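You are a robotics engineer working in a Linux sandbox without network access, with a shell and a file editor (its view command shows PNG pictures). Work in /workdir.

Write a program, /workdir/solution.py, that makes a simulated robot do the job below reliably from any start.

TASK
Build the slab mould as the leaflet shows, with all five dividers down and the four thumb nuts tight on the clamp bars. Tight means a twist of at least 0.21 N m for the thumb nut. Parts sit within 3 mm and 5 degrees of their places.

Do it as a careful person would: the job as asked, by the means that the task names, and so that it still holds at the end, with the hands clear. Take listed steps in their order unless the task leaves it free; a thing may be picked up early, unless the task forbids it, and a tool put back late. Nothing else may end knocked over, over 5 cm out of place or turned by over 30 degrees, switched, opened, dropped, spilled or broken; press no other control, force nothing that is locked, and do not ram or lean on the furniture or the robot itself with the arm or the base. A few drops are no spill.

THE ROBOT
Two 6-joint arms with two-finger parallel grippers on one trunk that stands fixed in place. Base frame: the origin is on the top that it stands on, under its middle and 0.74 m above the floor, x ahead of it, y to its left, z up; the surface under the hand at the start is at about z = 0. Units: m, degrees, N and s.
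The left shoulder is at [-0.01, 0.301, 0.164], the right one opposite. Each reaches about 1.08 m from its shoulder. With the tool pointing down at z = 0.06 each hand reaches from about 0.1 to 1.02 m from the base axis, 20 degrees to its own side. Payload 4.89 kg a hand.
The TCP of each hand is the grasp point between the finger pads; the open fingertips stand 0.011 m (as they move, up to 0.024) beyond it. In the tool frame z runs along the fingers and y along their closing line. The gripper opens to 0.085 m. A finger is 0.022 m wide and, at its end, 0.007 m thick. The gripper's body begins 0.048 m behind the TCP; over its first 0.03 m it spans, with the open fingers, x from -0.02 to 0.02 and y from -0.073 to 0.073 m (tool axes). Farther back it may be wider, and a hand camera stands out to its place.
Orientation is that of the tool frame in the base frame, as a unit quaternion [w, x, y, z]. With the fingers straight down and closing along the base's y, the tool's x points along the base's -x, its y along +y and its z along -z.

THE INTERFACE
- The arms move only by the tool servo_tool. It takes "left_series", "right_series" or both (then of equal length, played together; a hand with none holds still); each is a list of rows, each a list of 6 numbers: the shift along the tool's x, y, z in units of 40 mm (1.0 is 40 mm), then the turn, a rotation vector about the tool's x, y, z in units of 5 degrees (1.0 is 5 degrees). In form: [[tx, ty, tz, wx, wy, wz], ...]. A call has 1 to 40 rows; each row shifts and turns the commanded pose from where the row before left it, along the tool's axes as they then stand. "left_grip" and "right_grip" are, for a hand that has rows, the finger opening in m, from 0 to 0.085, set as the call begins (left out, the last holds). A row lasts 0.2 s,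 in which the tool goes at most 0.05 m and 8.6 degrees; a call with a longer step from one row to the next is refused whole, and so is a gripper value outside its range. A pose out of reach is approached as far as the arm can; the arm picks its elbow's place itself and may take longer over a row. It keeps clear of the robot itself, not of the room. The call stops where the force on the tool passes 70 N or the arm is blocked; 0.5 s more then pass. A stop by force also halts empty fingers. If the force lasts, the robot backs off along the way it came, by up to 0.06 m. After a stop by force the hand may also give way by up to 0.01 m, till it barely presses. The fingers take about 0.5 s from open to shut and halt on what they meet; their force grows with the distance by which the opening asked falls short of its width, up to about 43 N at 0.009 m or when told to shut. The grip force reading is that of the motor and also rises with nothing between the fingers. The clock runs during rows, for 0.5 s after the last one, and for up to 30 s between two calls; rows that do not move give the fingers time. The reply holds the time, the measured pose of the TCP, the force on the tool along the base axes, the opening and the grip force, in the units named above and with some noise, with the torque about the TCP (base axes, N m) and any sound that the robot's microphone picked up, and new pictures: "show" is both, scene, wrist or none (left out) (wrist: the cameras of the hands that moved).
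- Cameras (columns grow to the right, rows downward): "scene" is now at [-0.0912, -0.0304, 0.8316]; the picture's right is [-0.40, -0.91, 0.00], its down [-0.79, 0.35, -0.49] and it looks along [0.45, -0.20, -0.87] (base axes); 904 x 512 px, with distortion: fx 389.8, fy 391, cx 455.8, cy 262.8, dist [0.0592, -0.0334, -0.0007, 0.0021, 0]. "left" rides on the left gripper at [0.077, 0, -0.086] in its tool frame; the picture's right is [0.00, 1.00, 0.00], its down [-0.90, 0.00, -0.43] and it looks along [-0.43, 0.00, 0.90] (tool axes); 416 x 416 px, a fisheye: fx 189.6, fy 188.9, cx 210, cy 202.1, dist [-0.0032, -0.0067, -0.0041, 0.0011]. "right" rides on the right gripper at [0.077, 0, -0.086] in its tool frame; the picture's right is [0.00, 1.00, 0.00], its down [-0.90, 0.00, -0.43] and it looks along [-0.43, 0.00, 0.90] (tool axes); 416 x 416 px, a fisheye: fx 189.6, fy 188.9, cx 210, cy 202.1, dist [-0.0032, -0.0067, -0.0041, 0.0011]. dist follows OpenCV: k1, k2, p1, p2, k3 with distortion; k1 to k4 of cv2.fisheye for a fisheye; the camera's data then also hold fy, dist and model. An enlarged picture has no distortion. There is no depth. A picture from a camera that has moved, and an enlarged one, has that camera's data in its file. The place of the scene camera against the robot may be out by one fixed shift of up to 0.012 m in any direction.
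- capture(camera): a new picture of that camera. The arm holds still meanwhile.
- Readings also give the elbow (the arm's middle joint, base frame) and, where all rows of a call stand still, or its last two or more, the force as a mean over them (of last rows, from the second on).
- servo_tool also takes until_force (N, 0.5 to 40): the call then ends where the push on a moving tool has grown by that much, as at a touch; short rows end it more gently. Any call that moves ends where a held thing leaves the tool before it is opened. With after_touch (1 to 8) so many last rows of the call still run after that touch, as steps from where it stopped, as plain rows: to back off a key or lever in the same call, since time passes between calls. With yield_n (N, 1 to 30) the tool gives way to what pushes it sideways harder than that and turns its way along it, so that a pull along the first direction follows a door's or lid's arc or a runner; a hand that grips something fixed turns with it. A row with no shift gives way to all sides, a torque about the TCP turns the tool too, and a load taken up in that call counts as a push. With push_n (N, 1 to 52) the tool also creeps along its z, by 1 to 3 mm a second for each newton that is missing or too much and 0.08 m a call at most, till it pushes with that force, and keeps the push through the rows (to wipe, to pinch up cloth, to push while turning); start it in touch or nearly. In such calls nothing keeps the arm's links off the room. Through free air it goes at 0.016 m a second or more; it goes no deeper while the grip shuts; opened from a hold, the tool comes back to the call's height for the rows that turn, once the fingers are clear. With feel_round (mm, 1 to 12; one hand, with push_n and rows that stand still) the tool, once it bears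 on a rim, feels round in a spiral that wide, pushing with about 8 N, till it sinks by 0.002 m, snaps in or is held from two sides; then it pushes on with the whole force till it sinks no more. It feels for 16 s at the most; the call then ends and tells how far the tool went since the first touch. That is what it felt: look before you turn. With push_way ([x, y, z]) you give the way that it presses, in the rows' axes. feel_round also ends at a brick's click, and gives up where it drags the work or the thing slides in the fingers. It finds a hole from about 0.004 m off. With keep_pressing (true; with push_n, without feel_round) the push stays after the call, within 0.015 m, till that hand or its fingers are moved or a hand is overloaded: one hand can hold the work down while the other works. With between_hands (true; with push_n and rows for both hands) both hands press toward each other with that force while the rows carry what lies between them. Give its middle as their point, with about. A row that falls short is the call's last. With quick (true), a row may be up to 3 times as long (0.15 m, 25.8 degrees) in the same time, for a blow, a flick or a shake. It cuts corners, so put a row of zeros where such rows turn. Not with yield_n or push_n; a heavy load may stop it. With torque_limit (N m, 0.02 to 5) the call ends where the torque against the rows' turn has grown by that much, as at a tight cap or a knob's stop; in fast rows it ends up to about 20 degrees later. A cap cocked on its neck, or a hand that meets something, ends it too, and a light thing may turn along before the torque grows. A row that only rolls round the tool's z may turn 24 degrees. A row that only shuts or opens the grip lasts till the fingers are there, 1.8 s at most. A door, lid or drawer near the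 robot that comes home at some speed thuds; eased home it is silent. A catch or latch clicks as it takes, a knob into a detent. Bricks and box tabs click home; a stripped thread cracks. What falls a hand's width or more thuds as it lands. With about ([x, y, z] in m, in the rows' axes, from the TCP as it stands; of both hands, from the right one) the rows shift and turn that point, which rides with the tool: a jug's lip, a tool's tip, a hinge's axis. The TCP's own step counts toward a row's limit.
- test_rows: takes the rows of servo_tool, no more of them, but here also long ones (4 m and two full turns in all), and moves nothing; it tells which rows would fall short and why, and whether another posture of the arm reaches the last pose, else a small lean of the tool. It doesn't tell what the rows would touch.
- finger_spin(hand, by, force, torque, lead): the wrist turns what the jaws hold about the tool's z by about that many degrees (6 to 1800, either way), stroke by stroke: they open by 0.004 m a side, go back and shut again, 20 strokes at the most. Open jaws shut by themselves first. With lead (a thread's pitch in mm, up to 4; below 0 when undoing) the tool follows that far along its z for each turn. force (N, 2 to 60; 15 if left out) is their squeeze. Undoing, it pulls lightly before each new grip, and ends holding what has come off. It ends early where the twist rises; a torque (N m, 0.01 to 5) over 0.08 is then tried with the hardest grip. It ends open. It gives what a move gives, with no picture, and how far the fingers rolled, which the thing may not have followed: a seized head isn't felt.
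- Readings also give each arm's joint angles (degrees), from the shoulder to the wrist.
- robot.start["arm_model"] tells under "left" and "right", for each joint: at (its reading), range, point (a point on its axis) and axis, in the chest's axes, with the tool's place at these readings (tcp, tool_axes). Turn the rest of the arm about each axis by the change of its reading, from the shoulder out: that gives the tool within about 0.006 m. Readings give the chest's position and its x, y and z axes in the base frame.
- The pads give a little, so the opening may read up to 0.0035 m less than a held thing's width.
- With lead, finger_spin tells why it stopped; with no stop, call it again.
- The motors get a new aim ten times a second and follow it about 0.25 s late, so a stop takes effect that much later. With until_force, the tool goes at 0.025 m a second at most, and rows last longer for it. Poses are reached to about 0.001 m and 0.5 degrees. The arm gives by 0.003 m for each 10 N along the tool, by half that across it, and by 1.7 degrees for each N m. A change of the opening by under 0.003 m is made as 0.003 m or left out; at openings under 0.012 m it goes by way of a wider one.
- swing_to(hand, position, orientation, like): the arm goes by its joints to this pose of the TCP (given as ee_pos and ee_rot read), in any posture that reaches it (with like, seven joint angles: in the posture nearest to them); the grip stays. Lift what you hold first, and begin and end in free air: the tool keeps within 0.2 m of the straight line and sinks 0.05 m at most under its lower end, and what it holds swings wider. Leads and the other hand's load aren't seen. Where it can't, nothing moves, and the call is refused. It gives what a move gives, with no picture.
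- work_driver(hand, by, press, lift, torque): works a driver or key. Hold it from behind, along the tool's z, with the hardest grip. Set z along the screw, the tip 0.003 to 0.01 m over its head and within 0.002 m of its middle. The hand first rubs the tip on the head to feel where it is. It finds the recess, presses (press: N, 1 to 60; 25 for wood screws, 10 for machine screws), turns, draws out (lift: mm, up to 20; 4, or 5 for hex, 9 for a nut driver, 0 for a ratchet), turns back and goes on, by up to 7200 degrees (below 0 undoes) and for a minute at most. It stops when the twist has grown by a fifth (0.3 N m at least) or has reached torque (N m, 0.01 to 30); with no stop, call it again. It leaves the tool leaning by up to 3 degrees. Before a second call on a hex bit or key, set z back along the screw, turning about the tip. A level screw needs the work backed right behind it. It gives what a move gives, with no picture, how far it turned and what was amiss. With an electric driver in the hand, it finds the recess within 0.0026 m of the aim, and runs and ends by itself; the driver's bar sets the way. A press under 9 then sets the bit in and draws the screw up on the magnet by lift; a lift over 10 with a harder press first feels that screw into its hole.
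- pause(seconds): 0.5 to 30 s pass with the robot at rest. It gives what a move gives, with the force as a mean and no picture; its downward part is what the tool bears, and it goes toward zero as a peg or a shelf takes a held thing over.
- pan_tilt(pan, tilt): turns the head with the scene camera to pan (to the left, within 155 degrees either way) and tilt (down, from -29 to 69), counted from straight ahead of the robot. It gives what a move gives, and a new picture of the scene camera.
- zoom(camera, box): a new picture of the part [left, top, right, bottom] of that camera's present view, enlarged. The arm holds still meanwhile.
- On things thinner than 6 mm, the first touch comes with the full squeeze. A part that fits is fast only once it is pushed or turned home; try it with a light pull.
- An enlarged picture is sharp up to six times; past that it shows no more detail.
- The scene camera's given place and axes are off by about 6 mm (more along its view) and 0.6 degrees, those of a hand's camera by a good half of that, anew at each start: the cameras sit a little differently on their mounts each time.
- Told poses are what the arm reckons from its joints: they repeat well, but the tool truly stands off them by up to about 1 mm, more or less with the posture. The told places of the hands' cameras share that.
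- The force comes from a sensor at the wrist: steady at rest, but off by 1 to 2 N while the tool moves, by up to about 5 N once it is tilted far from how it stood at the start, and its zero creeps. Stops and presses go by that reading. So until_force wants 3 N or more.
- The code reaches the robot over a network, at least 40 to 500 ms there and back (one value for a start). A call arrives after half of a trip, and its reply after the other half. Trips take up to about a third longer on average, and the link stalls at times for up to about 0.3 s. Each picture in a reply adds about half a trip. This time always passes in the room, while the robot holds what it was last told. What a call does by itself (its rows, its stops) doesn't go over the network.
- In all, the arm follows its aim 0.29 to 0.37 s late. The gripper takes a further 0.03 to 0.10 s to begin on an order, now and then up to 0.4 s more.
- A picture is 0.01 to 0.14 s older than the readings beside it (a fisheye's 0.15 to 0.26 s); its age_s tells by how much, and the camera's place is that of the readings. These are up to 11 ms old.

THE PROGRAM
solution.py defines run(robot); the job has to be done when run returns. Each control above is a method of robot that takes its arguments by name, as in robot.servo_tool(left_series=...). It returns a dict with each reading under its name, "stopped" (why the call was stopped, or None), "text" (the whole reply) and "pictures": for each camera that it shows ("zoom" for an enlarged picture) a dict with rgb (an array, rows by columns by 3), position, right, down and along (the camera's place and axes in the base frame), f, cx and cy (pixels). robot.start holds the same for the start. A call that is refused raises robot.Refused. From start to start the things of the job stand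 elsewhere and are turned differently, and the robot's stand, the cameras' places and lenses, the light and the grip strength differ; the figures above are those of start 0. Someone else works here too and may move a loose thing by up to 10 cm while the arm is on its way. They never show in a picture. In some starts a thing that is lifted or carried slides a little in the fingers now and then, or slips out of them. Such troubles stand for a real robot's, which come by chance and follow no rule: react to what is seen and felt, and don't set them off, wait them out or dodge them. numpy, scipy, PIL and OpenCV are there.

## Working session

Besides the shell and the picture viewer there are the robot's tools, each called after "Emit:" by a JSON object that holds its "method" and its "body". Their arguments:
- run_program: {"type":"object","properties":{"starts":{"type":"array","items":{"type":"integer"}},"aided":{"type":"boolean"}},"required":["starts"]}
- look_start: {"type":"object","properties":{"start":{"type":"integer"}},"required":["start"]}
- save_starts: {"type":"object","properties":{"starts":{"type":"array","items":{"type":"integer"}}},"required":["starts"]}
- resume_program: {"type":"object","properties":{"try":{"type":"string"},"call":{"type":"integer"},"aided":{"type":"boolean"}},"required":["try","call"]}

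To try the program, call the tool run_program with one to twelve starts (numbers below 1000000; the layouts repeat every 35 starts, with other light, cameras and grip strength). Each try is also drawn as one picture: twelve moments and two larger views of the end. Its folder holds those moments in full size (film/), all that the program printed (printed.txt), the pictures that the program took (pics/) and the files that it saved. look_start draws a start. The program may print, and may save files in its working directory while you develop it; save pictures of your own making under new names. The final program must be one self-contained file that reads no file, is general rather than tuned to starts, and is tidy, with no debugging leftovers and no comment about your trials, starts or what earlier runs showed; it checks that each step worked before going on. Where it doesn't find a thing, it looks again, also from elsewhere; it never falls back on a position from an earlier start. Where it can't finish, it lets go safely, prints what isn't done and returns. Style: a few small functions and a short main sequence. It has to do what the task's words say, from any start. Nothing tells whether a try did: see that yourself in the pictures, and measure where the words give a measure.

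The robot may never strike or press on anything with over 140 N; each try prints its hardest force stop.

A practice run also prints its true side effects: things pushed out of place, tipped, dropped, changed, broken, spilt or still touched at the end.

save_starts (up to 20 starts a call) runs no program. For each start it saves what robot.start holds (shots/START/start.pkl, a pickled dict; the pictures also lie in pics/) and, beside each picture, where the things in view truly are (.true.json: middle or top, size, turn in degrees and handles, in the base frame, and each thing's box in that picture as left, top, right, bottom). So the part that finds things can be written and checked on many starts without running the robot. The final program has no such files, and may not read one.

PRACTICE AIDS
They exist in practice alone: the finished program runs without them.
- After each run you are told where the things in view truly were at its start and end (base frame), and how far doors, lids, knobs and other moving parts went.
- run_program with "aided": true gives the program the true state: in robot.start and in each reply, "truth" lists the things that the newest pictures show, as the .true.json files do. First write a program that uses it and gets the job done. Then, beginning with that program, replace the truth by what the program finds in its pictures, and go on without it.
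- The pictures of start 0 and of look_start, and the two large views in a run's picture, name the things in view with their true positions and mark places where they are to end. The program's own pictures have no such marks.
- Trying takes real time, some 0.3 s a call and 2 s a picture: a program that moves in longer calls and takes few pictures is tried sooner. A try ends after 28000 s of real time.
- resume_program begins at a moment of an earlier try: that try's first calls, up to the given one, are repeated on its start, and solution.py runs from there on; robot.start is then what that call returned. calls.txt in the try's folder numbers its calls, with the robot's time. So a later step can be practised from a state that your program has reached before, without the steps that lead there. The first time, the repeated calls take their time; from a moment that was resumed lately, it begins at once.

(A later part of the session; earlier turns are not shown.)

Emit:
{"method": "run_program", "body": {"starts": [172,141,143,145,147,148,151,153,157,159,167,173]}}

```text
start 172: the program ran to its end; ended at 1740 s after 612 calls; force stops 0; side effects: none; picture: runs/048_start172/film.png
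truly, at the start (base frame, m): slab mould base middle [0.286, -0.451, 0.046], turned -6.0 degrees; side board middle [0.355, -0.245, 0.025], turned -4.0 degrees; end board middle [0.318, -0.124, 0.025], turned 5.0 degrees; clamp bar middle [0.357, -0.842, 0.006], turned 0.0 degrees; side board middle [0.373, -0.174, 0.025], turned 178.0 degrees; end board middle [0.27, -0.052, 0.025], turned -174.0 degrees; clamp bar middle [0.249, -0.888, 0.006], turned 1.0 degrees; long divider middle [0.243, -0.64, 0.028], turned -14.0 degrees; long divider middle [0.235, -0.672, 0.028], turned -14.0 degrees; cross divider middle [0.227, -0.704, 0.028], turned -14.0 degrees; cross divider middle [0.219, -0.736, 0.028], turned -14.0 degrees; cross divider middle [0.211, -0.768, 0.028], turned -14.0 degrees; thumb nut middle [0.525, -0.065, 0.009], turned 120.0 degrees; thumb nut middle [0.445, -0.079, 0.009], turned -115.0 degrees; thumb nut middle [0.509, -0.798, 0.009], turned -137.0 degrees; corner post middle [0.4, 0.04, 0.069], turned -90.0 degrees
truly, at the end (base frame, m): slab mould base middle [0.333, -0.195, 0.046], turned -25.0 degrees; side board middle [0.293, -0.285, 0.041], turned -25.0 degrees; end board middle [0.221, -0.146, 0.041], turned -115.0 degrees; clamp bar middle [0.445, -0.248, 0.072], turned 65.0 degrees; side board middle [0.374, -0.108, 0.041], turned 155.0 degrees; end board middle [0.445, -0.249, 0.041], turned 65.0 degrees; clamp bar middle [0.222, -0.144, 0.072], turned 65.0 degrees; long divider middle [0.346, -0.171, 0.038], turned -25.0 degrees; long divider middle [0.322, -0.223, 0.038], turned -25.0 degrees; cross divider middle [0.333, -0.197, 0.038], turned 65.0 degrees; cross divider middle [0.28, -0.172, 0.038], turned 65.0 degrees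; cross divider middle [0.388, -0.221, 0.038], turned 65.0 degrees; thumb nut middle [0.486, -0.157, 0.086], turned 97.0 degrees; thumb nut middle [0.263, -0.054, 0.086], turned -123.0 degrees; thumb nut middle [0.403, -0.337, 0.086], turned -102.0 degrees; thumb nut middle [0.18, -0.234, 0.086], turned 177.0 degrees

start 141: the program ran to its end; ended at 1613 s after 525 calls; force stops 0; side effects: none; picture: runs/048_start141/film.png
truly, at the start (base frame, m): slab mould base middle [0.303, -0.258, 0.046], turned 0.0 degrees; side board middle [0.336, -0.095, 0.025], turned -3.0 degrees; end board middle [0.362, 0.025, 0.025], turned 6.0 degrees; clamp bar middle [0.295, -0.671, 0.006], turned 5.0 degrees; side board middle [0.309, -0.03, 0.025], turned -178.0 degrees; end board middle [0.277, 0.066, 0.025], turned -178.0 degrees; clamp bar middle [0.246, -0.755, 0.006], turned -19.0 degrees; long divider middle [0.309, -0.476, 0.028], turned -23.0 degrees; long divider middle [0.296, -0.506, 0.028], turned -23.0 degrees; cross divider middle [0.283, -0.537, 0.028], turned -23.0 degrees; cross divider middle [0.271, -0.567, 0.028], turned -23.0 degrees; cross divider middle [0.258, -0.598, 0.028], turned -23.0 degrees; thumb nut middle [0.271, 0.107, 0.009], turned -100.0 degrees; thumb nut middle [0.657, -0.038, 0.009], turned 56.0 degrees; thumb nut middle [0.455, -0.532, 0.009], turned -155.0 degrees; thumb nut middle [0.477, -0.608, 0.009], turned -120.0 degrees
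truly, at the end (base frame, m): slab mould base middle [0.294, -0.181, 0.046], turned -26.0 degrees; side board middle [0.252, -0.27, 0.041], turned -26.0 degrees; end board middle [0.404, -0.237, 0.041], turned 64.0 degrees; clamp bar middle [0.405, -0.236, 0.072], turned 64.0 degrees; side board middle [0.338, -0.095, 0.041], turned 154.0 degrees; end board middle [0.183, -0.129, 0.041], turned -116.0 degrees; clamp bar middle [0.184, -0.128, 0.072], turned 64.0 degrees; long divider middle [0.307, -0.157, 0.038], turned -26.0 degrees; long divider middle [0.282, -0.209, 0.038], turned -26.0 degrees; cross divider middle [0.348, -0.209, 0.038], turned 64.0 degrees; cross divider middle [0.294, -0.183, 0.038], turned 64.0 degrees; cross divider middle [0.241, -0.157, 0.038], turned 64.0 degrees; thumb nut middle [0.227, -0.038, 0.086], turned -133.0 degrees; thumb nut middle [0.14, -0.216, 0.086], turned 53.0 degrees; thumb nut middle [0.361, -0.324, 0.086], turned -139.0 degrees; thumb nut middle [0.448, -0.146, 0.086], turned -60.0 degrees

start 143: the program ran to its end; ended at 2763 s after 1061 calls; force stops 0; side effects: none; picture: runs/048_start143/film.png
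truly, at the start (base frame, m): slab mould base middle [0.268, -0.013, 0.046], turned -90.0 degrees; side board middle [0.188, 0.198, 0.025], turned -8.0 degrees; end board middle [0.298, 0.325, 0.025], turned 6.0 degrees; clamp bar middle [0.273, -0.4, 0.006], turned 3.0 degrees; side board middle [0.242, 0.27, 0.025], turned 179.0 degrees; end board middle [0.281, 0.364, 0.025], turned 179.0 degrees; clamp bar middle [0.392, -0.476, 0.006], turned -8.0 degrees; long divider middle [0.29, -0.207, 0.028], turned -4.0 degrees; long divider middle [0.288, -0.24, 0.028], turned -4.0 degrees; cross divider middle [0.285, -0.272, 0.028], turned -4.0 degrees; cross divider middle [0.283, -0.305, 0.028], turned -4.0 degrees; cross divider middle [0.281, -0.338, 0.028], turned -4.0 degrees; thumb nut middle [0.437, 0.459, 0.009], turned 155.0 degrees; thumb nut middle [0.398, 0.217, 0.009], turned -121.0 degrees; thumb nut middle [0.509, -0.28, 0.009], turned 41.0 degrees; thumb nut middle [0.558, -0.345, 0.009], turned 85.0 degrees
truly, at the end (base frame, m): slab mould base middle [0.265, -0.014, 0.046], turned -91.0 degrees; side board middle [0.363, -0.016, 0.041], turned 89.0 degrees; end board middle [0.264, -0.137, 0.041], turned -1.0 degrees; clamp bar middle [0.263, -0.137, 0.072], turned -1.0 degrees; side board middle [0.168, -0.013, 0.041], turned -91.0 degrees; end board middle [0.269, 0.109, 0.041], turned 179.0 degrees; clamp bar middle [0.267, 0.108, 0.072], turned -1.0 degrees; long divider middle [0.294, -0.015, 0.038], turned -91.0 degrees; long divider middle [0.237, -0.014, 0.038], turned 89.0 degrees; cross divider middle [0.265, -0.014, 0.038], turned -1.0 degrees; cross divider middle [0.267, 0.044, 0.038], turned -1.0 degrees; cross divider middle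 [0.264, -0.074, 0.038], turned -1.0 degrees; thumb nut middle [0.163, -0.135, 0.086], turned 34.0 degrees; thumb nut middle [0.366, 0.106, 0.086], turned -123.0 degrees; thumb nut middle [0.168, 0.111, 0.086], turned 57.0 degrees; thumb nut middle [0.361, -0.14, 0.086], turned 73.0 degrees

start 145: the program ran to its end; ended at 1887 s after 738 calls; force stops 0; side effects: none; picture: runs/048_start145/film.png
truly, at the start (base frame, m): slab mould base middle [0.264, -0.279, 0.046], turned -90.0 degrees; side board middle [0.27, -0.07, 0.025], turned -7.0 degrees; end board middle [0.215, 0.016, 0.025], turned -1.0 degrees; clamp bar middle [0.215, -0.7, 0.006], turned -7.0 degrees; side board middle [0.521, 0.088, 0.025], turned 87.0 degrees; end board middle [0.134, 0.078, 0.025], turned -164.0 degrees; clamp bar middle [0.274, -0.767, 0.006], turned 176.0 degrees; long divider middle [0.307, -0.496, 0.028], turned -4.0 degrees; long divider middle [0.305, -0.529, 0.028], turned -4.0 degrees; cross divider middle [0.303, -0.562, 0.028], turned -4.0 degrees; cross divider middle [0.301, -0.595, 0.028], turned -4.0 degrees; cross divider middle [0.298, -0.628, 0.028], turned -4.0 degrees; thumb nut middle [0.424, -0.328, 0.009], turned 49.0 degrees; thumb nut middle [0.381, 0.023, 0.009], turned -168.0 degrees; thumb nut middle [0.549, -0.68, 0.009], turned 137.0 degrees; thumb nut middle [0.613, -0.609, 0.009], turned 93.0 degrees
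truly, at the end (base frame, m): slab mould base middle [0.252, -0.197, 0.046], turned -44.0 degrees; side board middle [0.184, -0.268, 0.041], turned -44.0 degrees; end board middle [0.339, -0.284, 0.041], turned 46.0 degrees; clamp bar middle [0.164, -0.112, 0.072], turned 46.0 degrees; side board middle [0.32, -0.128, 0.041], turned 136.0 degrees; end board middle [0.163, -0.113, 0.041], turned -134.0 degrees; clamp bar middle [0.34, -0.284, 0.072], turned -134.0 degrees; long divider middle [0.272, -0.178, 0.038], turned -44.0 degrees; long divider middle [0.232, -0.219, 0.038], turned -44.0 degrees; cross divider middle [0.294, -0.24, 0.038], turned 46.0 degrees; cross divider middle [0.252, -0.199, 0.038], turned 46.0 degrees; cross divider middle [0.209, -0.158, 0.038], turned 46.0 degrees; thumb nut middle [0.409, -0.212, 0.086], turned 76.0 degrees; thumb nut middle [0.095, -0.183, 0.086], turned 135.0 degrees; thumb nut middle [0.233, -0.041, 0.086], turned -128.0 degrees; thumb nut middle [0.271, -0.354, 0.086], turned -26.0 degrees

start 147: the program ran to its end; ended at 1454 s after 517 calls; force stops 0; side effects: none; picture: runs/048_start147/film.png
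truly, at the start (base frame, m): slab mould base middle [0.315, -0.152, 0.046], turned -93.0 degrees; side board middle [0.355, 0.05, 0.025], turned 0.0 degrees; end board middle [0.364, 0.189, 0.025], turned -2.0 degrees; clamp bar middle [0.33, -0.544, 0.006], turned -5.0 degrees; side board middle [0.304, 0.131, 0.025], turned -179.0 degrees; end board middle [0.269, 0.257, 0.025], turned -178.0 degrees; clamp bar middle [0.3, -0.648, 0.006], turned -1.0 degrees; long divider middle [0.368, -0.352, 0.028], turned -2.0 degrees; long divider middle [0.367, -0.384, 0.028], turned -2.0 degrees; cross divider middle [0.366, -0.417, 0.028], turned -2.0 degrees; cross divider middle [0.365, -0.45, 0.028], turned -2.0 degrees; cross divider middle [0.364, -0.483, 0.028], turned -2.0 degrees; thumb nut middle [0.552, 0.245, 0.009], turned 135.0 degrees; thumb nut middle [0.543, 0.183, 0.009], turned -65.0 degrees; thumb nut middle [0.535, -0.387, 0.009], turned 80.0 degrees; thumb nut middle [0.493, -0.47, 0.009], turned -22.0 degrees
truly, at the end (base frame, m): slab mould base middle [0.317, -0.153, 0.046], turned -92.0 degrees; side board middle [0.221, -0.149, 0.041], turned -92.0 degrees; end board middle [0.313, -0.275, 0.041], turned -2.0 degrees; clamp bar middle [0.313, -0.276, 0.072], turned -2.0 degrees; side board middle [0.414, -0.156, 0.041], turned 88.0 degrees; end board middle [0.321, -0.03, 0.041], turned 178.0 degrees; clamp bar middle [0.322, -0.03, 0.072], turned -2.0 degrees; long divider middle [0.345, -0.154, 0.038], turned -92.0 degrees; long divider middle [0.288, -0.152, 0.038], turned -92.0 degrees; cross divider middle [0.319, -0.093, 0.038], turned -2.0 degrees; cross divider middle [0.317, -0.153, 0.038], turned -2.0 degrees; cross divider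 middle [0.315, -0.212, 0.038], turned -2.0 degrees; thumb nut middle [0.42, -0.033, 0.086], turned 113.0 degrees; thumb nut middle [0.214, -0.272, 0.086], turned -124.0 degrees; thumb nut middle [0.411, -0.279, 0.086], turned 59.0 degrees; thumb nut middle [0.222, -0.026, 0.086], turned 48.0 degrees

start 148: the program ran to its end; ended at 1611 s after 504 calls; force stops 0; side effects: none; picture: runs/048_start148/film.png
truly, at the start (base frame, m): slab mould base middle [0.313, -0.433, 0.046], turned -88.0 degrees; side board middle [0.369, -0.242, 0.025], turned -1.0 degrees; end board middle [0.297, -0.143, 0.025], turned 4.0 degrees; clamp bar middle [0.23, -0.838, 0.006], turned 0.0 degrees; side board middle [0.313, -0.19, 0.025], turned 178.0 degrees; end board middle [0.267, -0.036, 0.025], turned 163.0 degrees; clamp bar middle [0.408, -0.904, 0.006], turned -1.0 degrees; long divider middle [0.332, -0.654, 0.028], turned 10.0 degrees; long divider middle [0.337, -0.687, 0.028], turned 10.0 degrees; cross divider middle [0.343, -0.719, 0.028], turned 10.0 degrees; cross divider middle [0.349, -0.752, 0.028], turned 10.0 degrees; cross divider middle [0.354, -0.784, 0.028], turned 10.0 degrees; thumb nut middle [0.524, -0.164, 0.009], turned 41.0 degrees; thumb nut middle [0.578, -0.007, 0.009], turned -92.0 degrees; thumb nut middle [0.482, -0.451, 0.009], turned -179.0 degrees; thumb nut middle [0.497, -0.771, 0.009], turned -97.0 degrees
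truly, at the end (base frame, m): slab mould base middle [0.352, -0.43, 0.046], turned -88.0 degrees; side board middle [0.255, -0.435, 0.041], turned -88.0 degrees; end board middle [0.357, -0.554, 0.041], turned 2.0 degrees; clamp bar middle [0.348, -0.307, 0.072], turned 2.0 degrees; side board middle [0.45, -0.428, 0.041], turned 92.0 degrees; end board middle [0.346, -0.308, 0.041], turned -178.0 degrees; clamp bar middle [0.356, -0.553, 0.072], turned 2.0 degrees; long divider middle [0.324, -0.433, 0.038], turned -88.0 degrees; long divider middle [0.381, -0.431, 0.038], turned -88.0 degrees; cross divider middle [0.349, -0.372, 0.038], turned 2.0 degrees; cross divider middle [0.353, -0.431, 0.038], turned 2.0 degrees; cross divider middle [0.354, -0.49, 0.038], turned 2.0 degrees; thumb nut middle [0.447, -0.304, 0.086], turned 8.0 degrees; thumb nut middle [0.249, -0.311, 0.086], turned -143.0 degrees; thumb nut middle [0.455, -0.55, 0.086], turned 140.0 degrees; thumb nut middle [0.257, -0.557, 0.086], turned -138.0 degrees

start 151: the program ran to its end; ended at 1521 s after 492 calls; force stops 0; side effects: none; picture: runs/048_start151/film.png
truly, at the start (base frame, m): slab mould base middle [0.298, -0.068, 0.046], turned 8.0 degrees; side board middle [0.188, 0.145, 0.025], turned 0.0 degrees; end board middle [0.239, 0.267, 0.025], turned -8.0 degrees; clamp bar middle [0.335, -0.456, 0.006], turned 170.0 degrees; side board middle [0.377, 0.195, 0.025], turned -179.0 degrees; end board middle [0.343, 0.337, 0.025], turned -168.0 degrees; clamp bar middle [0.365, -0.525, 0.006], turned -176.0 degrees; long divider middle [0.256, -0.242, 0.028], turned -3.0 degrees; long divider middle [0.254, -0.275, 0.028], turned -3.0 degrees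; cross divider middle [0.253, -0.308, 0.028], turned -3.0 degrees; cross divider middle [0.251, -0.341, 0.028], turned -3.0 degrees; cross divider middle [0.249, -0.374, 0.028], turned -3.0 degrees; thumb nut middle [0.461, 0.1, 0.009], turned 9.0 degrees; thumb nut middle [0.567, 0.217, 0.009], turned 125.0 degrees; thumb nut middle [0.566, -0.334, 0.009], turned 96.0 degrees; thumb nut middle [0.448, -0.275, 0.009], turned -32.0 degrees
truly, at the end (base frame, m): slab mould base middle [0.294, -0.071, 0.046], turned 8.0 degrees; side board middle [0.307, -0.167, 0.041], turned 8.0 degrees; end board middle [0.173, -0.087, 0.041], turned -82.0 degrees; clamp bar middle [0.416, -0.055, 0.072], turned -82.0 degrees; side board middle [0.281, 0.025, 0.041], turned -172.0 degrees; end board middle [0.417, -0.055, 0.041], turned 98.0 degrees; clamp bar middle [0.173, -0.088, 0.072], turned 98.0 degrees; long divider middle [0.298, -0.099, 0.038], turned 8.0 degrees; long divider middle [0.29, -0.043, 0.038], turned 8.0 degrees; cross divider middle [0.236, -0.078, 0.038], turned -82.0 degrees; cross divider middle [0.294, -0.071, 0.038], turned -82.0 degrees; cross divider middle [0.352, -0.063, 0.038], turned 98.0 degrees; thumb nut middle [0.159, 0.011, 0.086], turned 7.0 degrees; thumb nut middle [0.403, 0.044, 0.086], turned 86.0 degrees; thumb nut middle [0.429, -0.153, 0.086], turned 55.0 degrees; thumb nut middle [0.186, -0.185, 0.086], turned -65.0 degrees

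start 153: the program ran to its end; ended at 1496 s after 485 calls; force stops 0; side effects: none; picture: runs/048_start153/film.png
truly, at the start (base frame, m): slab mould base middle [0.284, -0.059, 0.046], turned -91.0 degrees; side board middle [0.291, 0.148, 0.025], turned -3.0 degrees; end board middle [0.245, 0.261, 0.025], turned 0.0 degrees; clamp bar middle [0.351, -0.439, 0.006], turned 5.0 degrees; side board middle [0.356, 0.218, 0.025], turned -177.0 degrees; end board middle [0.305, 0.319, 0.025], turned 159.0 degrees; clamp bar middle [0.397, -0.505, 0.006], turned 172.0 degrees; long divider middle [0.268, -0.249, 0.028], turned 7.0 degrees; long divider middle [0.271, -0.282, 0.028], turned 7.0 degrees; cross divider middle [0.275, -0.315, 0.028], turned 7.0 degrees; cross divider middle [0.279, -0.348, 0.028], turned 7.0 degrees; cross divider middle [0.282, -0.381, 0.028], turned 7.0 degrees; thumb nut middle [0.561, 0.262, 0.009], turned -117.0 degrees; thumb nut middle [0.461, 0.371, 0.009], turned -117.0 degrees; thumb nut middle [0.449, -0.272, 0.009], turned -78.0 degrees; thumb nut middle [0.607, -0.371, 0.009], turned 173.0 degrees
truly, at the end (base frame, m): slab mould base middle [0.28, -0.058, 0.046], turned -92.0 degrees; side board middle [0.183, -0.056, 0.041], turned -92.0 degrees; end board middle [0.277, -0.183, 0.041], turned -2.0 degrees; clamp bar middle [0.275, -0.182, 0.072], turned -2.0 degrees; side board middle [0.378, -0.063, 0.041], turned 88.0 degrees; end board middle [0.286, 0.063, 0.041], turned 178.0 degrees; clamp bar middle [0.284, 0.064, 0.072], turned 178.0 degrees; long divider middle [0.252, -0.059, 0.038], turned 88.0 degrees; long divider middle [0.309, -0.061, 0.038], turned 88.0 degrees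; cross divider middle [0.283, -0.001, 0.038], turned -2.0 degrees; cross divider middle [0.278, -0.119, 0.038], turned -2.0 degrees; cross divider middle [0.28, -0.059, 0.038], turned -2.0 degrees; thumb nut middle [0.384, 0.061, 0.086], turned -153.0 degrees; thumb nut middle [0.186, 0.068, 0.086], turned 166.0 degrees; thumb nut middle [0.177, -0.178, 0.086], turned -167.0 degrees; thumb nut middle [0.374, -0.185, 0.086], turned -173.0 degrees

start 157: the program ran to its end; ended at 1590 s after 500 calls; force stops 0; side effects: none; picture: runs/048_start157/film.png
truly, at the start (base frame, m): slab mould base middle [0.312, -0.042, 0.046], turned -83.0 degrees; side board middle [0.355, 0.15, 0.025], turned 0.0 degrees; end board middle [0.173, 0.231, 0.025], turned 22.0 degrees; clamp bar middle [0.473, -0.45, 0.006], turned 180.0 degrees; side board middle [0.426, 0.204, 0.025], turned -175.0 degrees; end board middle [0.266, 0.329, 0.025], turned 179.0 degrees; clamp bar middle [0.381, -0.518, 0.006], turned 165.0 degrees; long divider middle [0.252, -0.248, 0.028], turned 7.0 degrees; long divider middle [0.256, -0.281, 0.028], turned 7.0 degrees; cross divider middle [0.26, -0.314, 0.028], turned 7.0 degrees; cross divider middle [0.264, -0.347, 0.028], turned 7.0 degrees; cross divider middle [0.268, -0.38, 0.028], turned 7.0 degrees; thumb nut middle [0.486, 0.085, 0.009], turned 154.0 degrees; thumb nut middle [0.612, 0.252, 0.009], turned -147.0 degrees; thumb nut middle [0.633, -0.304, 0.009], turned -145.0 degrees; thumb nut middle [0.474, -0.4, 0.009], turned -27.0 degrees
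truly, at the end (base frame, m): slab mould base middle [0.308, -0.043, 0.046], turned -84.0 degrees; side board middle [0.211, -0.055, 0.041], turned -84.0 degrees; end board middle [0.32, -0.166, 0.041], turned 6.0 degrees; clamp bar middle [0.293, 0.08, 0.072], turned -174.0 degrees; side board middle [0.404, -0.033, 0.041], turned 97.0 degrees; end board middle [0.292, 0.079, 0.041], turned -174.0 degrees; clamp bar middle [0.321, -0.165, 0.072], turned -174.0 degrees; long divider middle [0.335, -0.041, 0.038], turned -84.0 degrees; long divider middle [0.279, -0.047, 0.038], turned -84.0 degrees; cross divider middle [0.301, 0.015, 0.038], turned 6.0 degrees; cross divider middle [0.307, -0.044, 0.038], turned 6.0 degrees; cross divider middle [0.314, -0.103, 0.038], turned -174.0 degrees; thumb nut middle [0.392, 0.091, 0.086], turned 141.0 degrees; thumb nut middle [0.196, 0.068, 0.086], turned 142.0 degrees; thumb nut middle [0.223, -0.176, 0.086], turned 130.0 degrees; thumb nut middle [0.42, -0.154, 0.086], turned -5.0 degrees

start 159: the program ran to its end; ended at 1905 s after 700 calls; force stops 0; side effects: none; picture: runs/048_start159/film.png
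truly, at the start (base frame, m): slab mould base middle [0.329, -0.06, 0.046], turned -91.0 degrees; side board middle [0.308, 0.154, 0.025], turned 3.0 degrees; end board middle [0.321, 0.284, 0.025], turned -4.0 degrees; clamp bar middle [0.314, -0.456, 0.006], turned 0.0 degrees; side board middle [0.376, 0.224, 0.025], turned 180.0 degrees; end board middle [0.3, 0.32, 0.025], turned -180.0 degrees; clamp bar middle [0.326, -0.523, 0.006], turned 6.0 degrees; long divider middle [0.314, -0.255, 0.028], turned 1.0 degrees; long divider middle [0.315, -0.288, 0.028], turned 1.0 degrees; cross divider middle [0.315, -0.321, 0.028], turned 1.0 degrees; cross divider middle [0.315, -0.354, 0.028], turned 1.0 degrees; cross divider middle [0.316, -0.387, 0.028], turned 1.0 degrees; thumb nut middle [0.213, 0.364, 0.009], turned 157.0 degrees; thumb nut middle [0.519, 0.293, 0.009], turned 13.0 degrees; thumb nut middle [0.607, -0.459, 0.009], turned 40.0 degrees; thumb nut middle [0.592, -0.359, 0.009], turned 178.0 degrees
truly, at the end (base frame, m): slab mould base middle [0.325, -0.062, 0.046], turned -92.0 degrees; side board middle [0.227, -0.06, 0.041], turned -92.0 degrees; end board middle [0.322, -0.186, 0.041], turned -1.0 degrees; clamp bar middle [0.327, 0.06, 0.072], turned -2.0 degrees; side board middle [0.422, -0.065, 0.041], turned -92.0 degrees; end board middle [0.328, 0.061, 0.041], turned 179.0 degrees; clamp bar middle [0.322, -0.186, 0.072], turned -2.0 degrees; long divider middle [0.353, -0.063, 0.038], turned 88.0 degrees; long divider middle [0.296, -0.062, 0.038], turned 88.0 degrees; cross divider middle [0.327, -0.004, 0.038], turned -1.0 degrees; cross divider middle [0.325, -0.063, 0.038], turned -1.0 degrees; cross divider middle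 [0.322, -0.121, 0.038], turned -1.0 degrees; thumb nut middle [0.229, 0.064, 0.086], turned 152.0 degrees; thumb nut middle [0.427, 0.058, 0.086], turned -5.0 degrees; thumb nut middle [0.222, -0.182, 0.086], turned -47.0 degrees; thumb nut middle [0.42, -0.188, 0.086], turned 179.0 degrees

start 167: the program ran to its end; ended at 1450 s after 531 calls; force stops 0; side effects: none; picture: runs/048_start167/film.png
truly, at the start (base frame, m): slab mould base middle [0.365, -0.348, 0.046], turned -91.0 degrees; side board middle [0.248, -0.122, 0.025], turned -8.0 degrees; end board middle [0.323, -0.021, 0.025], turned -1.0 degrees; clamp bar middle [0.395, -0.846, 0.006], turned -5.0 degrees; side board middle [0.289, 0.069, 0.025], turned 0.0 degrees; end board middle [0.251, 0.027, 0.025], turned 178.0 degrees; clamp bar middle [0.302, -0.785, 0.006], turned 3.0 degrees; long divider middle [0.261, -0.59, 0.028], turned -23.0 degrees; long divider middle [0.248, -0.621, 0.028], turned -23.0 degrees; cross divider middle [0.236, -0.651, 0.028], turned -23.0 degrees; cross divider middle [0.223, -0.682, 0.028], turned -23.0 degrees; cross divider middle [0.21, -0.712, 0.028], turned -23.0 degrees; thumb nut middle [0.492, 0.014, 0.009], turned 129.0 degrees; thumb nut middle [0.476, -0.102, 0.009], turned -99.0 degrees; thumb nut middle [0.577, -0.759, 0.009], turned -54.0 degrees; thumb nut middle [0.531, -0.661, 0.009], turned 76.0 degrees
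truly, at the end (base frame, m): slab mould base middle [0.348, -0.369, 0.046], turned -79.0 degrees; side board middle [0.253, -0.389, 0.041], turned -79.0 degrees; end board middle [0.371, -0.491, 0.041], turned 11.0 degrees; clamp bar middle [0.371, -0.491, 0.072], turned 11.0 degrees; side board middle [0.443, -0.351, 0.041], turned 101.0 degrees; end board middle [0.323, -0.25, 0.041], turned -169.0 degrees; clamp bar middle [0.325, -0.249, 0.072], turned 11.0 degrees; long divider middle [0.376, -0.365, 0.038], turned -79.0 degrees; long divider middle [0.32, -0.376, 0.038], turned -79.0 degrees; cross divider middle [0.348, -0.37, 0.038], turned 11.0 degrees; cross divider middle [0.337, -0.313, 0.038], turned 11.0 degrees; cross divider middle [0.36, -0.428, 0.038], turned 11.0 degrees; thumb nut middle [0.227, -0.268, 0.086], turned 72.0 degrees; thumb nut middle [0.421, -0.229, 0.086], turned 171.0 degrees; thumb nut middle [0.275, -0.509, 0.086], turned -87.0 degrees; thumb nut middle [0.469, -0.471, 0.086], turned 75.0 degrees

start 173: the program ran to its end; ended at 1381 s after 500 calls; force stops 0; side effects: none; picture: runs/048_start173/film.png
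truly, at the start (base frame, m): slab mould base middle [0.306, -0.049, 0.046], turned -96.0 degrees; side board middle [0.355, 0.15, 0.025], turned 0.0 degrees; end board middle [0.312, 0.285, 0.025], turned -4.0 degrees; clamp bar middle [0.303, -0.448, 0.006], turned -5.0 degrees; side board middle [0.433, 0.213, 0.025], turned -175.0 degrees; end board middle [0.278, 0.333, 0.025], turned 179.0 degrees; clamp bar middle [0.32, -0.532, 0.006], turned 7.0 degrees; long divider middle [0.33, -0.251, 0.028], turned -8.0 degrees; long divider middle [0.326, -0.283, 0.028], turned -8.0 degrees; cross divider middle [0.321, -0.316, 0.028], turned -8.0 degrees; cross divider middle [0.317, -0.349, 0.028], turned -8.0 degrees; cross divider middle [0.312, -0.381, 0.028], turned -8.0 degrees; thumb nut middle [0.588, 0.338, 0.009], turned -64.0 degrees; thumb nut middle [0.195, 0.205, 0.009], turned -6.0 degrees; thumb nut middle [0.642, -0.307, 0.009], turned -173.0 degrees; thumb nut middle [0.588, -0.323, 0.009], turned -120.0 degrees
truly, at the end (base frame, m): slab mould base middle [0.301, -0.049, 0.046], turned -96.0 degrees; side board middle [0.203, -0.04, 0.041], turned -96.0 degrees; end board middle [0.29, -0.172, 0.041], turned -5.0 degrees; clamp bar middle [0.312, 0.073, 0.072], turned -6.0 degrees; side board middle [0.398, -0.058, 0.041], turned 84.0 degrees; end board middle [0.313, 0.073, 0.041], turned 175.0 degrees; clamp bar middle [0.29, -0.172, 0.072], turned -5.0 degrees; long divider middle [0.329, -0.052, 0.038], turned 84.0 degrees; long divider middle [0.272, -0.047, 0.038], turned 84.0 degrees; cross divider middle [0.306, 0.009, 0.038], turned -5.0 degrees; cross divider middle [0.3, -0.049, 0.038], turned -5.0 degrees; cross divider middle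 [0.294, -0.108, 0.038], turned -5.0 degrees; thumb nut middle [0.411, 0.064, 0.086], turned -108.0 degrees; thumb nut middle [0.214, 0.083, 0.086], turned -29.0 degrees; thumb nut middle [0.19, -0.162, 0.086], turned 120.0 degrees; thumb nut middle [0.387, -0.181, 0.086], turned -73.0 degrees
```

```bash
cd /workdir; python3 dev/sm.py 048 | sed -E 's/\[wiggle@[0-9]+\] //g; s/the (right|left) arm was stopped on its way \(stopped in row [0-9]+ \((righ|left);//g' | cut -c1-300
```

```text
## 048_start141
  si@0 [look_round@0] si@33 si@62 !68 the fingers met something beside a side board; si@69 
 en@97 [slide@97] en@110 en@139 lo@165 lo@201 cr@239 cr@267 cr@295 cl@323 cl@349 
 th@379 th@408 [slide@408] th@421 th@450 th@477 [set_down@485] th@492 ba@t Done. All boards, dividers and bars are down, and the four thumb nuts are tight. END t 1613.0 cpu 126
## 048_start143
  si@0 [look_round@0] si@31 #40 STOP the held thing left the tool; !40  si@42 [recover@42] tNone si@53 si@80 
 en@110 en@136 lo@166 !212 a long divider does not go down; lo@213 [put_aside@213] [set_down@213] lo@221 !233 a long divider is not where it was seen; lo@233 lo@269 [look_round@269] lo@288 [recover@288] tNone #317 STOP the held thing left the tool; !317  lo@319 [recover@319] tNone [hand_over@338] [p
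 cr@789 cr@817 cr@848 cl@876 cl@903 [set_down@911] cl@918 th@948 th@975 th@1002 th@1030 
 ba@t Done. All boards, dividers and bars are down, and the four thumb nuts are tight. END t 2762.6 cpu 506
## 048_start145
  si@0 [look_round@0] si@33 si@59 [set_down@68] si@75 [slide@75] si@87 en@118 [slide@118] en@131 [slide@131] en@143 [slide@143] en@155 [slide@155] en@167 en@194 
 lo@221 #237 STOP the held thing left the tool; !237  lo@239 [recover@239] [look_round@249] tNone lo@285 lo@321 #337 STOP the held thing left the tool; !337  lo@339 [recover@339] [look_round@349] !385 a fallen long divider is not to be seen; lo@385 [look_round@385] lo@411 
 cr@449 cr@479 cr@507 cl@535 cl@563 th@589 th@617 !629 the thumb nut is not in the fingers as it was; th@630 [put_aside@630] [set_down@630] th@637 th@665 th@693 [set_down@701] th@708 
 ba@t Done. All boards, dividers and bars are down, and the four thumb nuts are tight. END t 1886.7 cpu 204
## 048_start147
  si@0 [look_round@0] si@35 !40 the fingers met something beside a side board; si@41 si@67 
 en@95 en@124 lo@150 lo@188 cr@226 cr@257 cr@285 cl@313 cl@339 [slide@339] cl@352 [set_down@361] cl@368 
 th@396 th@424 th@451 th@483 ba@t Done. All boards, dividers and bars are down, and the four thumb nuts are tight. END t 1453.4 cpu 83
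## 048_start148
  si@0 [look_round@0] nw si@33 si@60 [set_down@68] si@75 [slide@75] si@87 en@115 en@142 
 lo@172 lo@208 cr@246 cr@276 cr@306 cl@334 cl@360 th@389 th@416 th@445 th@473 
 ba@t Done. All boards, dividers and bars are down, and the four thumb nuts are tight. END t 1611.3 cpu 80
## 048_start151
  si@0 [look_round@0] si@31 si@57 en@86 en@112 lo@138 lo@175 cr@212 cr@240 cr@268 cl@298 cl@327 [set_down@335] cl@342 nw cl@343 nw cl@343 nw cl@343 
 th@371 th@401 th@429 th@458 ba@t Done. All boards, dividers and bars are down, and the four thumb nuts are tight. END t 1521.2 cpu 75
## 048_start153
  si@0 [look_round@0] si@33 si@61 en@87 en@114 lo@142 lo@180 
 cr@223 cr@252 cr@282 cl@312 cl@339 th@368 th@396 th@424 th@453 ba@t Done. All boards, dividers and bars are down, and the four thumb nuts are tight. END t 1495.7 cpu 71
## 048_start157
  si@0 [look_round@0] si@33 si@59 en@87 en@116 lo@142 lo@182 cr@222 cr@250 cr@280 cl@308 cl@335 
 th@362 th@390 th@422 th@451 [set_down@460] th@467 ba@t Done. All boards, dividers and bars are down, and the four thumb nuts are tight. END t 1589.6 cpu 81
## 048_start159
  si@0 [look_round@0] si@31 si@60 #70 STOP the held thing left the tool; !70 the left arm was stopped on its way (stopped in row 1 (left ; si@72 [recover@72] tNone [put_aside@91] [set_down@91] si@99 [recover@99] tNone si@113 #125 STOP the held thing left the tool; !125  si@127 [recover@127] tNone [h
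 en@202 en@231 lo@259 lo@295 !326 a long divider does not find its way in; lo@327 [put_aside@327] [set_down@327] lo@335 !371 a long divider does not go down; lo@372 [put_aside@372] [set_down@372] lo@380 
 cr@418 cr@449 cr@478 cl@510 cl@536 th@565 th@594 th@622 th@652 [set_down@660] th@667 
 ba@t Done. All boards, dividers and bars are down, and the four thumb nuts are tight. END t 1904.7 cpu 134
## 048_start167
  si@0 [look_round@0] si@37 si@65 [slide@65] si@77 [set_down@86] si@93 en@122 en@152 
 lo@178 lo@216 cr@252 cr@280 cr@312 cl@342 cl@370 [set_down@378] cl@385 
 th@416 th@445 th@472 th@500 ba@t Done. All boards, dividers and bars are down, and the four thumb nuts are tight. END t 1449.8 cpu 89
## 048_start172
  si@0 [look_round@0] si@31 si@63 [slide@63] si@75 [set_down@84] si@91 [slide@91] si@103 
 en@129 en@155 lo@182 [slide@182] lo@195 [slide@195] lo@207 lo@246 cr@284 cr@314 cr@342 [look_round@342] cr@371 
 cl@399 cl@427 th@455 th@486 th@517 th@544 [slide@544] th@556 [slide@556] th@568 [set_down@576] th@583 
 ba@t Done. All boards, dividers and bars are down, and the four thumb nuts are tight. END t 1739.5 cpu 218
## 048_start173
  si@0 [look_round@0] si@33 si@61 en@87 en@114 lo@144 lo@180 cr@218 cr@246 cr@274 
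 cl@304 cl@331 [set_down@339] cl@346 th@372 th@400 th@427 th@454 [set_down@462] th@469 
 ba@t Done. All boards, dividers and bars are down, and the four thumb nuts are tight. END t 1381.1 cpu 92
```

```bash
cd /workdir; ls; ls src; wc -l src/*; cat src/27_*.py; grep -n "MOST_STEPS" src/*.py; ls -d */048* 2>/dev/null; ls runs 2>/dev/null | tail -20
```

```text
b.sh
dev
pics
runs
shots
solution.py
src
src_bak1
src_bak2
src_bak3
src_bak4
src_bak5
start0
10_parts.py
15_body.py
20_fit.py
25_find.py
27_fallen.py
30_arm.py
35_bench.py
40_plan.py
45_look.py
50_job.py
55_recover.py
60_main.py
   172 src/10_parts.py
   112 src/15_body.py
   170 src/20_fit.py
   159 src/25_find.py
   180 src/27_fallen.py
   102 src/30_arm.py
   169 src/35_bench.py
   222 src/40_plan.py
    98 src/45_look.py
   464 src/50_job.py
   173 src/55_recover.py
   104 src/60_main.py
  2125 total
# ---------------------------------------------------------------- finding a part that lies anyhow

ANY_WAY = dict(x=.004, y=.004, z=.004, yaw=3, pitch=3, roll=8)


class Sketch:
    """The straight edges in a picture, as a camera at its place that looks straight down would show them."""
    FOCAL, HALF, TURNS = 220, 340, 18

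    def __init__(self, view, tint):
        self.eye = view.camera[:3, 3]
        plan, tinted = (view.from_above(image, pose(*self.eye[:2]), self.eye[2] / self.FOCAL, self.HALF)
                        for image in (view.image, view.tints[tint]))
        unseen, tinted = (cv2.dilate(np.uint8(mask), np.ones((7, 7))) > 0 for mask in (np.isnan(tinted), tinted > .6))
        detector = cv2.createLineSegmentDetector(quant=1.)
        found = [detector.detect(np.uint8(np.nan_to_num(plan[..., k]).clip(0, 255)))[0] for k in (0, 2)]
        blank, self.lines = np.ones((self.TURNS, *unseen.shape), np.uint8), []
        for a, b in (line.reshape(2, 2) for lines in found if lines is not None for line in lines):
            u, v = np.linspace(a, b, 9).astype(int).clip(0, 2 * self.HALF).T
            for k in (-1, 0, 1):
                cv2.line(blank[(self.turn(b - a) + k) % self.TURNS], np.int32(a * 8), np.int32(b * 8), 0, shift=3)
            if norm(b - a) > 25 and (tinted & ~unseen)[v, u].mean() > .6:
                self.lines.append(np.c_[(np.array([a, b]) - self.HALF) / self.FOCAL, [-1, -1]])
        self.nearness = np.array([np.exp(-(cv2.distanceTransform(b, cv2.DIST_L2, 3).clip(0, 9) / 1.8) ** 2) for b in blank])
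        self.nearness[:, np.pad(unseen[1:-1, 1:-1], 1, constant_values=True)] = .4

    def turn(self, way):
        return np.round(np.arctan2(way[..., 1], way[..., 0]) / np.pi * self.TURNS).astype(int) % self.TURNS

    def support(self, starts, ends, count=8):
        """How well lines in space lie on edges of the picture."""
        a, b = ((p - self.eye)[..., :2] / (self.eye - p)[..., 2:] * self.FOCAL + self.HALF + .5 for p in (starts, ends))
        turn = self.turn(b - a)
        points = ((a + (b - a) * (i + .5) / count).astype(int).clip(0, 2 * self.HALF) for i in range(count))
        return sum(self.nearness[turn, p[..., 1], p[..., 0]] for p in points) / count


def rods(sketches):
    """Straight edges in space that all pictures bear out, as (start, end), the best first."""
    found = []
    for sketch in sketches:
        for rays in sketch.lines:
            heights = np.mgrid[0:.11:.003, 0:.11:.003].reshape(2, -1)
            a, b = sketch.eye + rays[:, None] * (sketch.eye[2] - heights)[..., None]
            length = norm(b - a, axis=1)
            score = np.mean([other.support(a, b) for other in sketches], 0) - .4 * abs(b - a)[:, 2] / length
            for _ in range(2):
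                i = score.argmax()
                found.append((score[i] + length[i], a[i], b[i]))
                score[abs((a + b)[:, 2] - (a + b)[i, 2]) < .024] = 0
    return [rod for _, *rod in sorted(found, key=lambda f: -f[0])]


def box_edges(kind):
    """The twelve edges of a part's box: their ends, and the outward normals of the two faces that meet there."""
    axes = [np.roll(np.eye(3), -k, 0) * [[1], [a], [b]] for k in range(3) for a in (-1, 1) for b in (-1, 1)]
    along, one, other = np.swapaxes(axes, 0, 1)
    return np.stack([(one + other + s * along + [0, 0, 1]) * kind.size / 2 for s in (-1, 1)], 1), np.stack([one, other], 1)


def outline_support(sketches, kind, poses):
    """For each pose, how well the edges of the part's box that face the cameras lie on edges of the pictures."""
    ends, normals = box_edges(kind)
    a, b = (ends[:, k] @ np.swapaxes(poses[:, :3, :3], 1, 2) + poses[:, None, :3, 3] for k in (0, 1))
    total = weights = 0
    for sketch in sketches:
        eye = (sketch.eye - poses[:, None, :3, 3]) @ poses[:, :3, :3] - ends[:, 0]
        weight = ((eye[:, :, None] * normals).sum(-1).max(-1) > 0) * np.minimum(np.repeat(kind.size, 4), .05)
        total, weights = total + (weight * sketch.support(a, b)).sum(1), weights + weight.sum(1)
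    return total / weights


def along_rod(sketches, kind, a, b):
    """The best pose of a part that has one of its long edges on a rod."""
    (x, y, z), spare = b - a, max(kind.length - norm(b - a), 0) / 2 + .006
    rod = pose(*(a + b) / 2, np.degrees(np.arctan2(y, x)), -np.degrees(np.arctan2(z, np.hypot(x, y))))
    rolls = np.array([rod @ pose(roll=roll) @ pose(y=s * kind.width / 2) for roll in range(0, 360, 9) for s in (-1, 1)])
    rolls = rolls[[apply(T, box_edges(kind)[0][:4].mean(1))[:, 2].min() > -.008 for T in rolls]]
    poses = (rolls[:, None] @ np.array([pose(x) for x in np.arange(-spare, spare, .004)])).reshape(-1, 4, 4)
    score = outline_support(sketches, kind, poses)
    return score.max(), poses[score.argmax()]


def grooves_up(views, kind, T):
    """Whether a board that lies on its side shows its grooves."""
    walls = MARKS[kind][np.ptp(MARKS[kind][..., 2], axis=1) > MM]
    return fit(views, walls, T @ pose(yaw=180 * (T[2, 1] < 0)), dict(x=.002), reaches=(3, 2, 2))[1] > .5


def right_way_up(views, kind, T, before):
    """Of a box's two poses, the one with a divider's slots where the pictures show them, else the one that the part
    comes to when it tips over from its pose before."""
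    top = before[:3, 2] + [0, 0, 1]
    if kind in MARKS:
        top += before[:3, 1] * (-1 if grooves_up(views, kind, T) else 1)

    def merit(S):
        slots = apply(S, np.reshape(SLOTS.get(kind, ()), (-1, 1, 3)) + np.outer([-1, 0, 1], [.006, 0, 0]))
        marks = [norm(np.diff(cv2.remap(view.image, np.float32([view.project(slot)]), None, cv2.INTER_LINEAR)[0], axis=0), axis=1).min()
                 for view in views for slot in slots if view.sees(slot).all()]
        return np.minimum(marks, 40).sum() / (len(marks) + 1) + 1.5 * S[:3, 2] @ top
    return max(T, T @ pose(z=kind.height, pitch=180), key=merit)


def sunk(points, boxes):
    """The share of the points that lie well inside the boxes or under the table."""
    cores = [(T, np.maximum(half - .004, .004)) for T, half in boxes]
    return np.mean((box_overlap(np.c_[points, np.zeros(len(points))][:, None], cores) > 0) | (points[:, 2] < -.004))


def distinct(items, points, apart, count):
    """The first few items whose points do not all lie near those of an earlier one."""
    kept = []
    for item in items:
        own = points(item)
        if len(kept) < count and all(norm(own[:, None] - other, axis=2).min(1).max() > apart for other in kept):
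            kept.append(own)
            yield item


def find_lying(views, part, boxes):
    """Poses, as (trust, pose), of a lost board, bar or divider that may lie in any way and is none of the boxes."""
    kind = part.kind.standing
    before = part.pose if part.kind is kind else part.pose @ part.kind.step
    name, ends, inside = "white" if kind is LONG else kind.tint, box_edges(kind)[0], part_balls(kind)[:, :3]
    sketches = [Sketch(view, name) for view in views]
    known = [(T, half + .002) for T, half in boxes if half[1] < .1]
    new = [rod for rod in distinct(rods(sketches), np.array, .006, 300)
           if box_overlap(np.c_[rod, [0, 0]][:, None], known).min() < 0]
    guesses = sorted((along_rod(sketches, kind, *rod) for rod in new[:90]), key=lambda guess: -guess[0])
    guesses = [T for _, T in guesses if sunk(apply(T, inside), boxes) < .2]
    edges = np.concatenate([strokes(pair / MM, closed=False) for pair in ends])
    for T in distinct(guesses, lambda T: apply(T, ends[:4].reshape(-1, 3)), .004, 24):
        for reaches in ((5, 3, 2), (3, 2, 2)):
            T, share = fit(views, edges, T, ANY_WAY, boxes + [kind.box(T)], reaches=reaches)
        tint = np.concatenate([view.sample(view.tints[name], apply(T, inside)) for view in views])
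        if sunk(apply(T, inside), boxes) < .1:
            tinted = sum(tint > .4) / (sum(np.isfinite(tint)) + 1)
            yield share * (outline_support(sketches, kind, T[None])[0] * tinted) ** .5, right_way_up(views, kind, T, before)


def dark_lumps(views, boxes):
    """Places in space, as (trust, pose), at which all pictures show something like a nut."""
    for first in views:
        eye = first.camera[:3, 3]
        for _, T in match_discs(first, pose(*eye[:2], .02), 20):
            near = T[:3, 3] + np.array(list(itertools.product((0, -.003, .003), (0, -.003, .003), (0,))))
            points = (eye + np.multiply.outer(eye[2] - np.arange(.009, .105, .004), near - eye) / (eye[2] - .02)).reshape(-1, 3)
            seen = [np.repeat(view.sees(points[::9], boxes), 9) for view in views]
            trust = sum(shown * roundness(view, points) for view, shown in zip(views, seen)) / (sum(seen) + 1)
            yield trust.max(), pose(*points[trust.argmax()])


def nut_poses(views, zooms, point, boxes):
    """Poses, as (trust, pose), of a nut near a point that may lie in any way."""
    edges = np.concatenate([ring(0, 0, z, r, round(2 * r)) for z, r in ((16.8, 14.5), (5.2, 14.6), (0, 7.7), (0, 4.5), (17, 4.5))])

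    def solid(T):
        return [(T @ pose(z=z, yaw=yaw), np.array([r, .27 * r, half]))
                for yaw in range(0, 180, 30) for z, r, half in ((KNOB, .014, .006), (.003, .0076, .003))]
    for yaw, pitch in [(0, 0), (0, 180)] + [(yaw, 90) for yaw in range(0, 360, 30)]:
        T = pose(*point, yaw, pitch) @ pose(z=-.01)
        turns = dict(pitch=1, roll=10 if pitch == 90 else 1)
        for pictures, reaches in ((views, (5, 3, 2)), (zooms, (10, 6, 4)), (zooms, (4, 3, 3))):
            T, share = fit(pictures, edges, T, dict(x=.004, y=.004, z=.004, **turns), boxes + solid(T), reaches=reaches)
        yield share * (1.1 if pitch == 180 else 1), T    # a nut on its head also shows the edges of an upright one


def resting(kind, T):
    """The kind and the pose by which a part that lies anyhow is best described."""
    if kind is NUT:
        yaw, tilt = np.degrees(np.arctan2(T[1, 2], T[0, 2])), tilt_of(T)
        T = pose(*T[:3, 3], yaw, tilt)
        for fallen in [NUT_ON_SIDE, NUT_ON_HEAD][:round(tilt / 90)]:
            kind, T = fallen, T @ inv(fallen.step)
    elif T[2, 2] < abs(T[2, 1]):
        kind, T = LYING[kind], T @ pose(yaw=180 * (T[2, 1] > 0)) @ inv(LYING[kind].step)
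    return kind, T


src/60_main.py:3:MOST_STEPS, MOST_SETBACKS = 90, 10
src/60_main.py:93:    for step in itertools.islice(iter(lambda: next_step(bench), None), MOST_STEPS):
runs/048_start141
runs/048_start143
runs/048_start145
runs/048_start147
runs/048_start148
runs/048_start151
runs/048_start153
runs/048_start157
runs/048_start159
runs/048_start167
runs/048_start172
runs/048_start173
045_start39
045_start55
045_start65
045_start79
045_start85
045_start93
046_start137
047_start126
048_start141
048_start143
048_start145
048_start147
048_start148
048_start151
048_start153
048_start157
048_start159
048_start167
048_start172
048_start173
```

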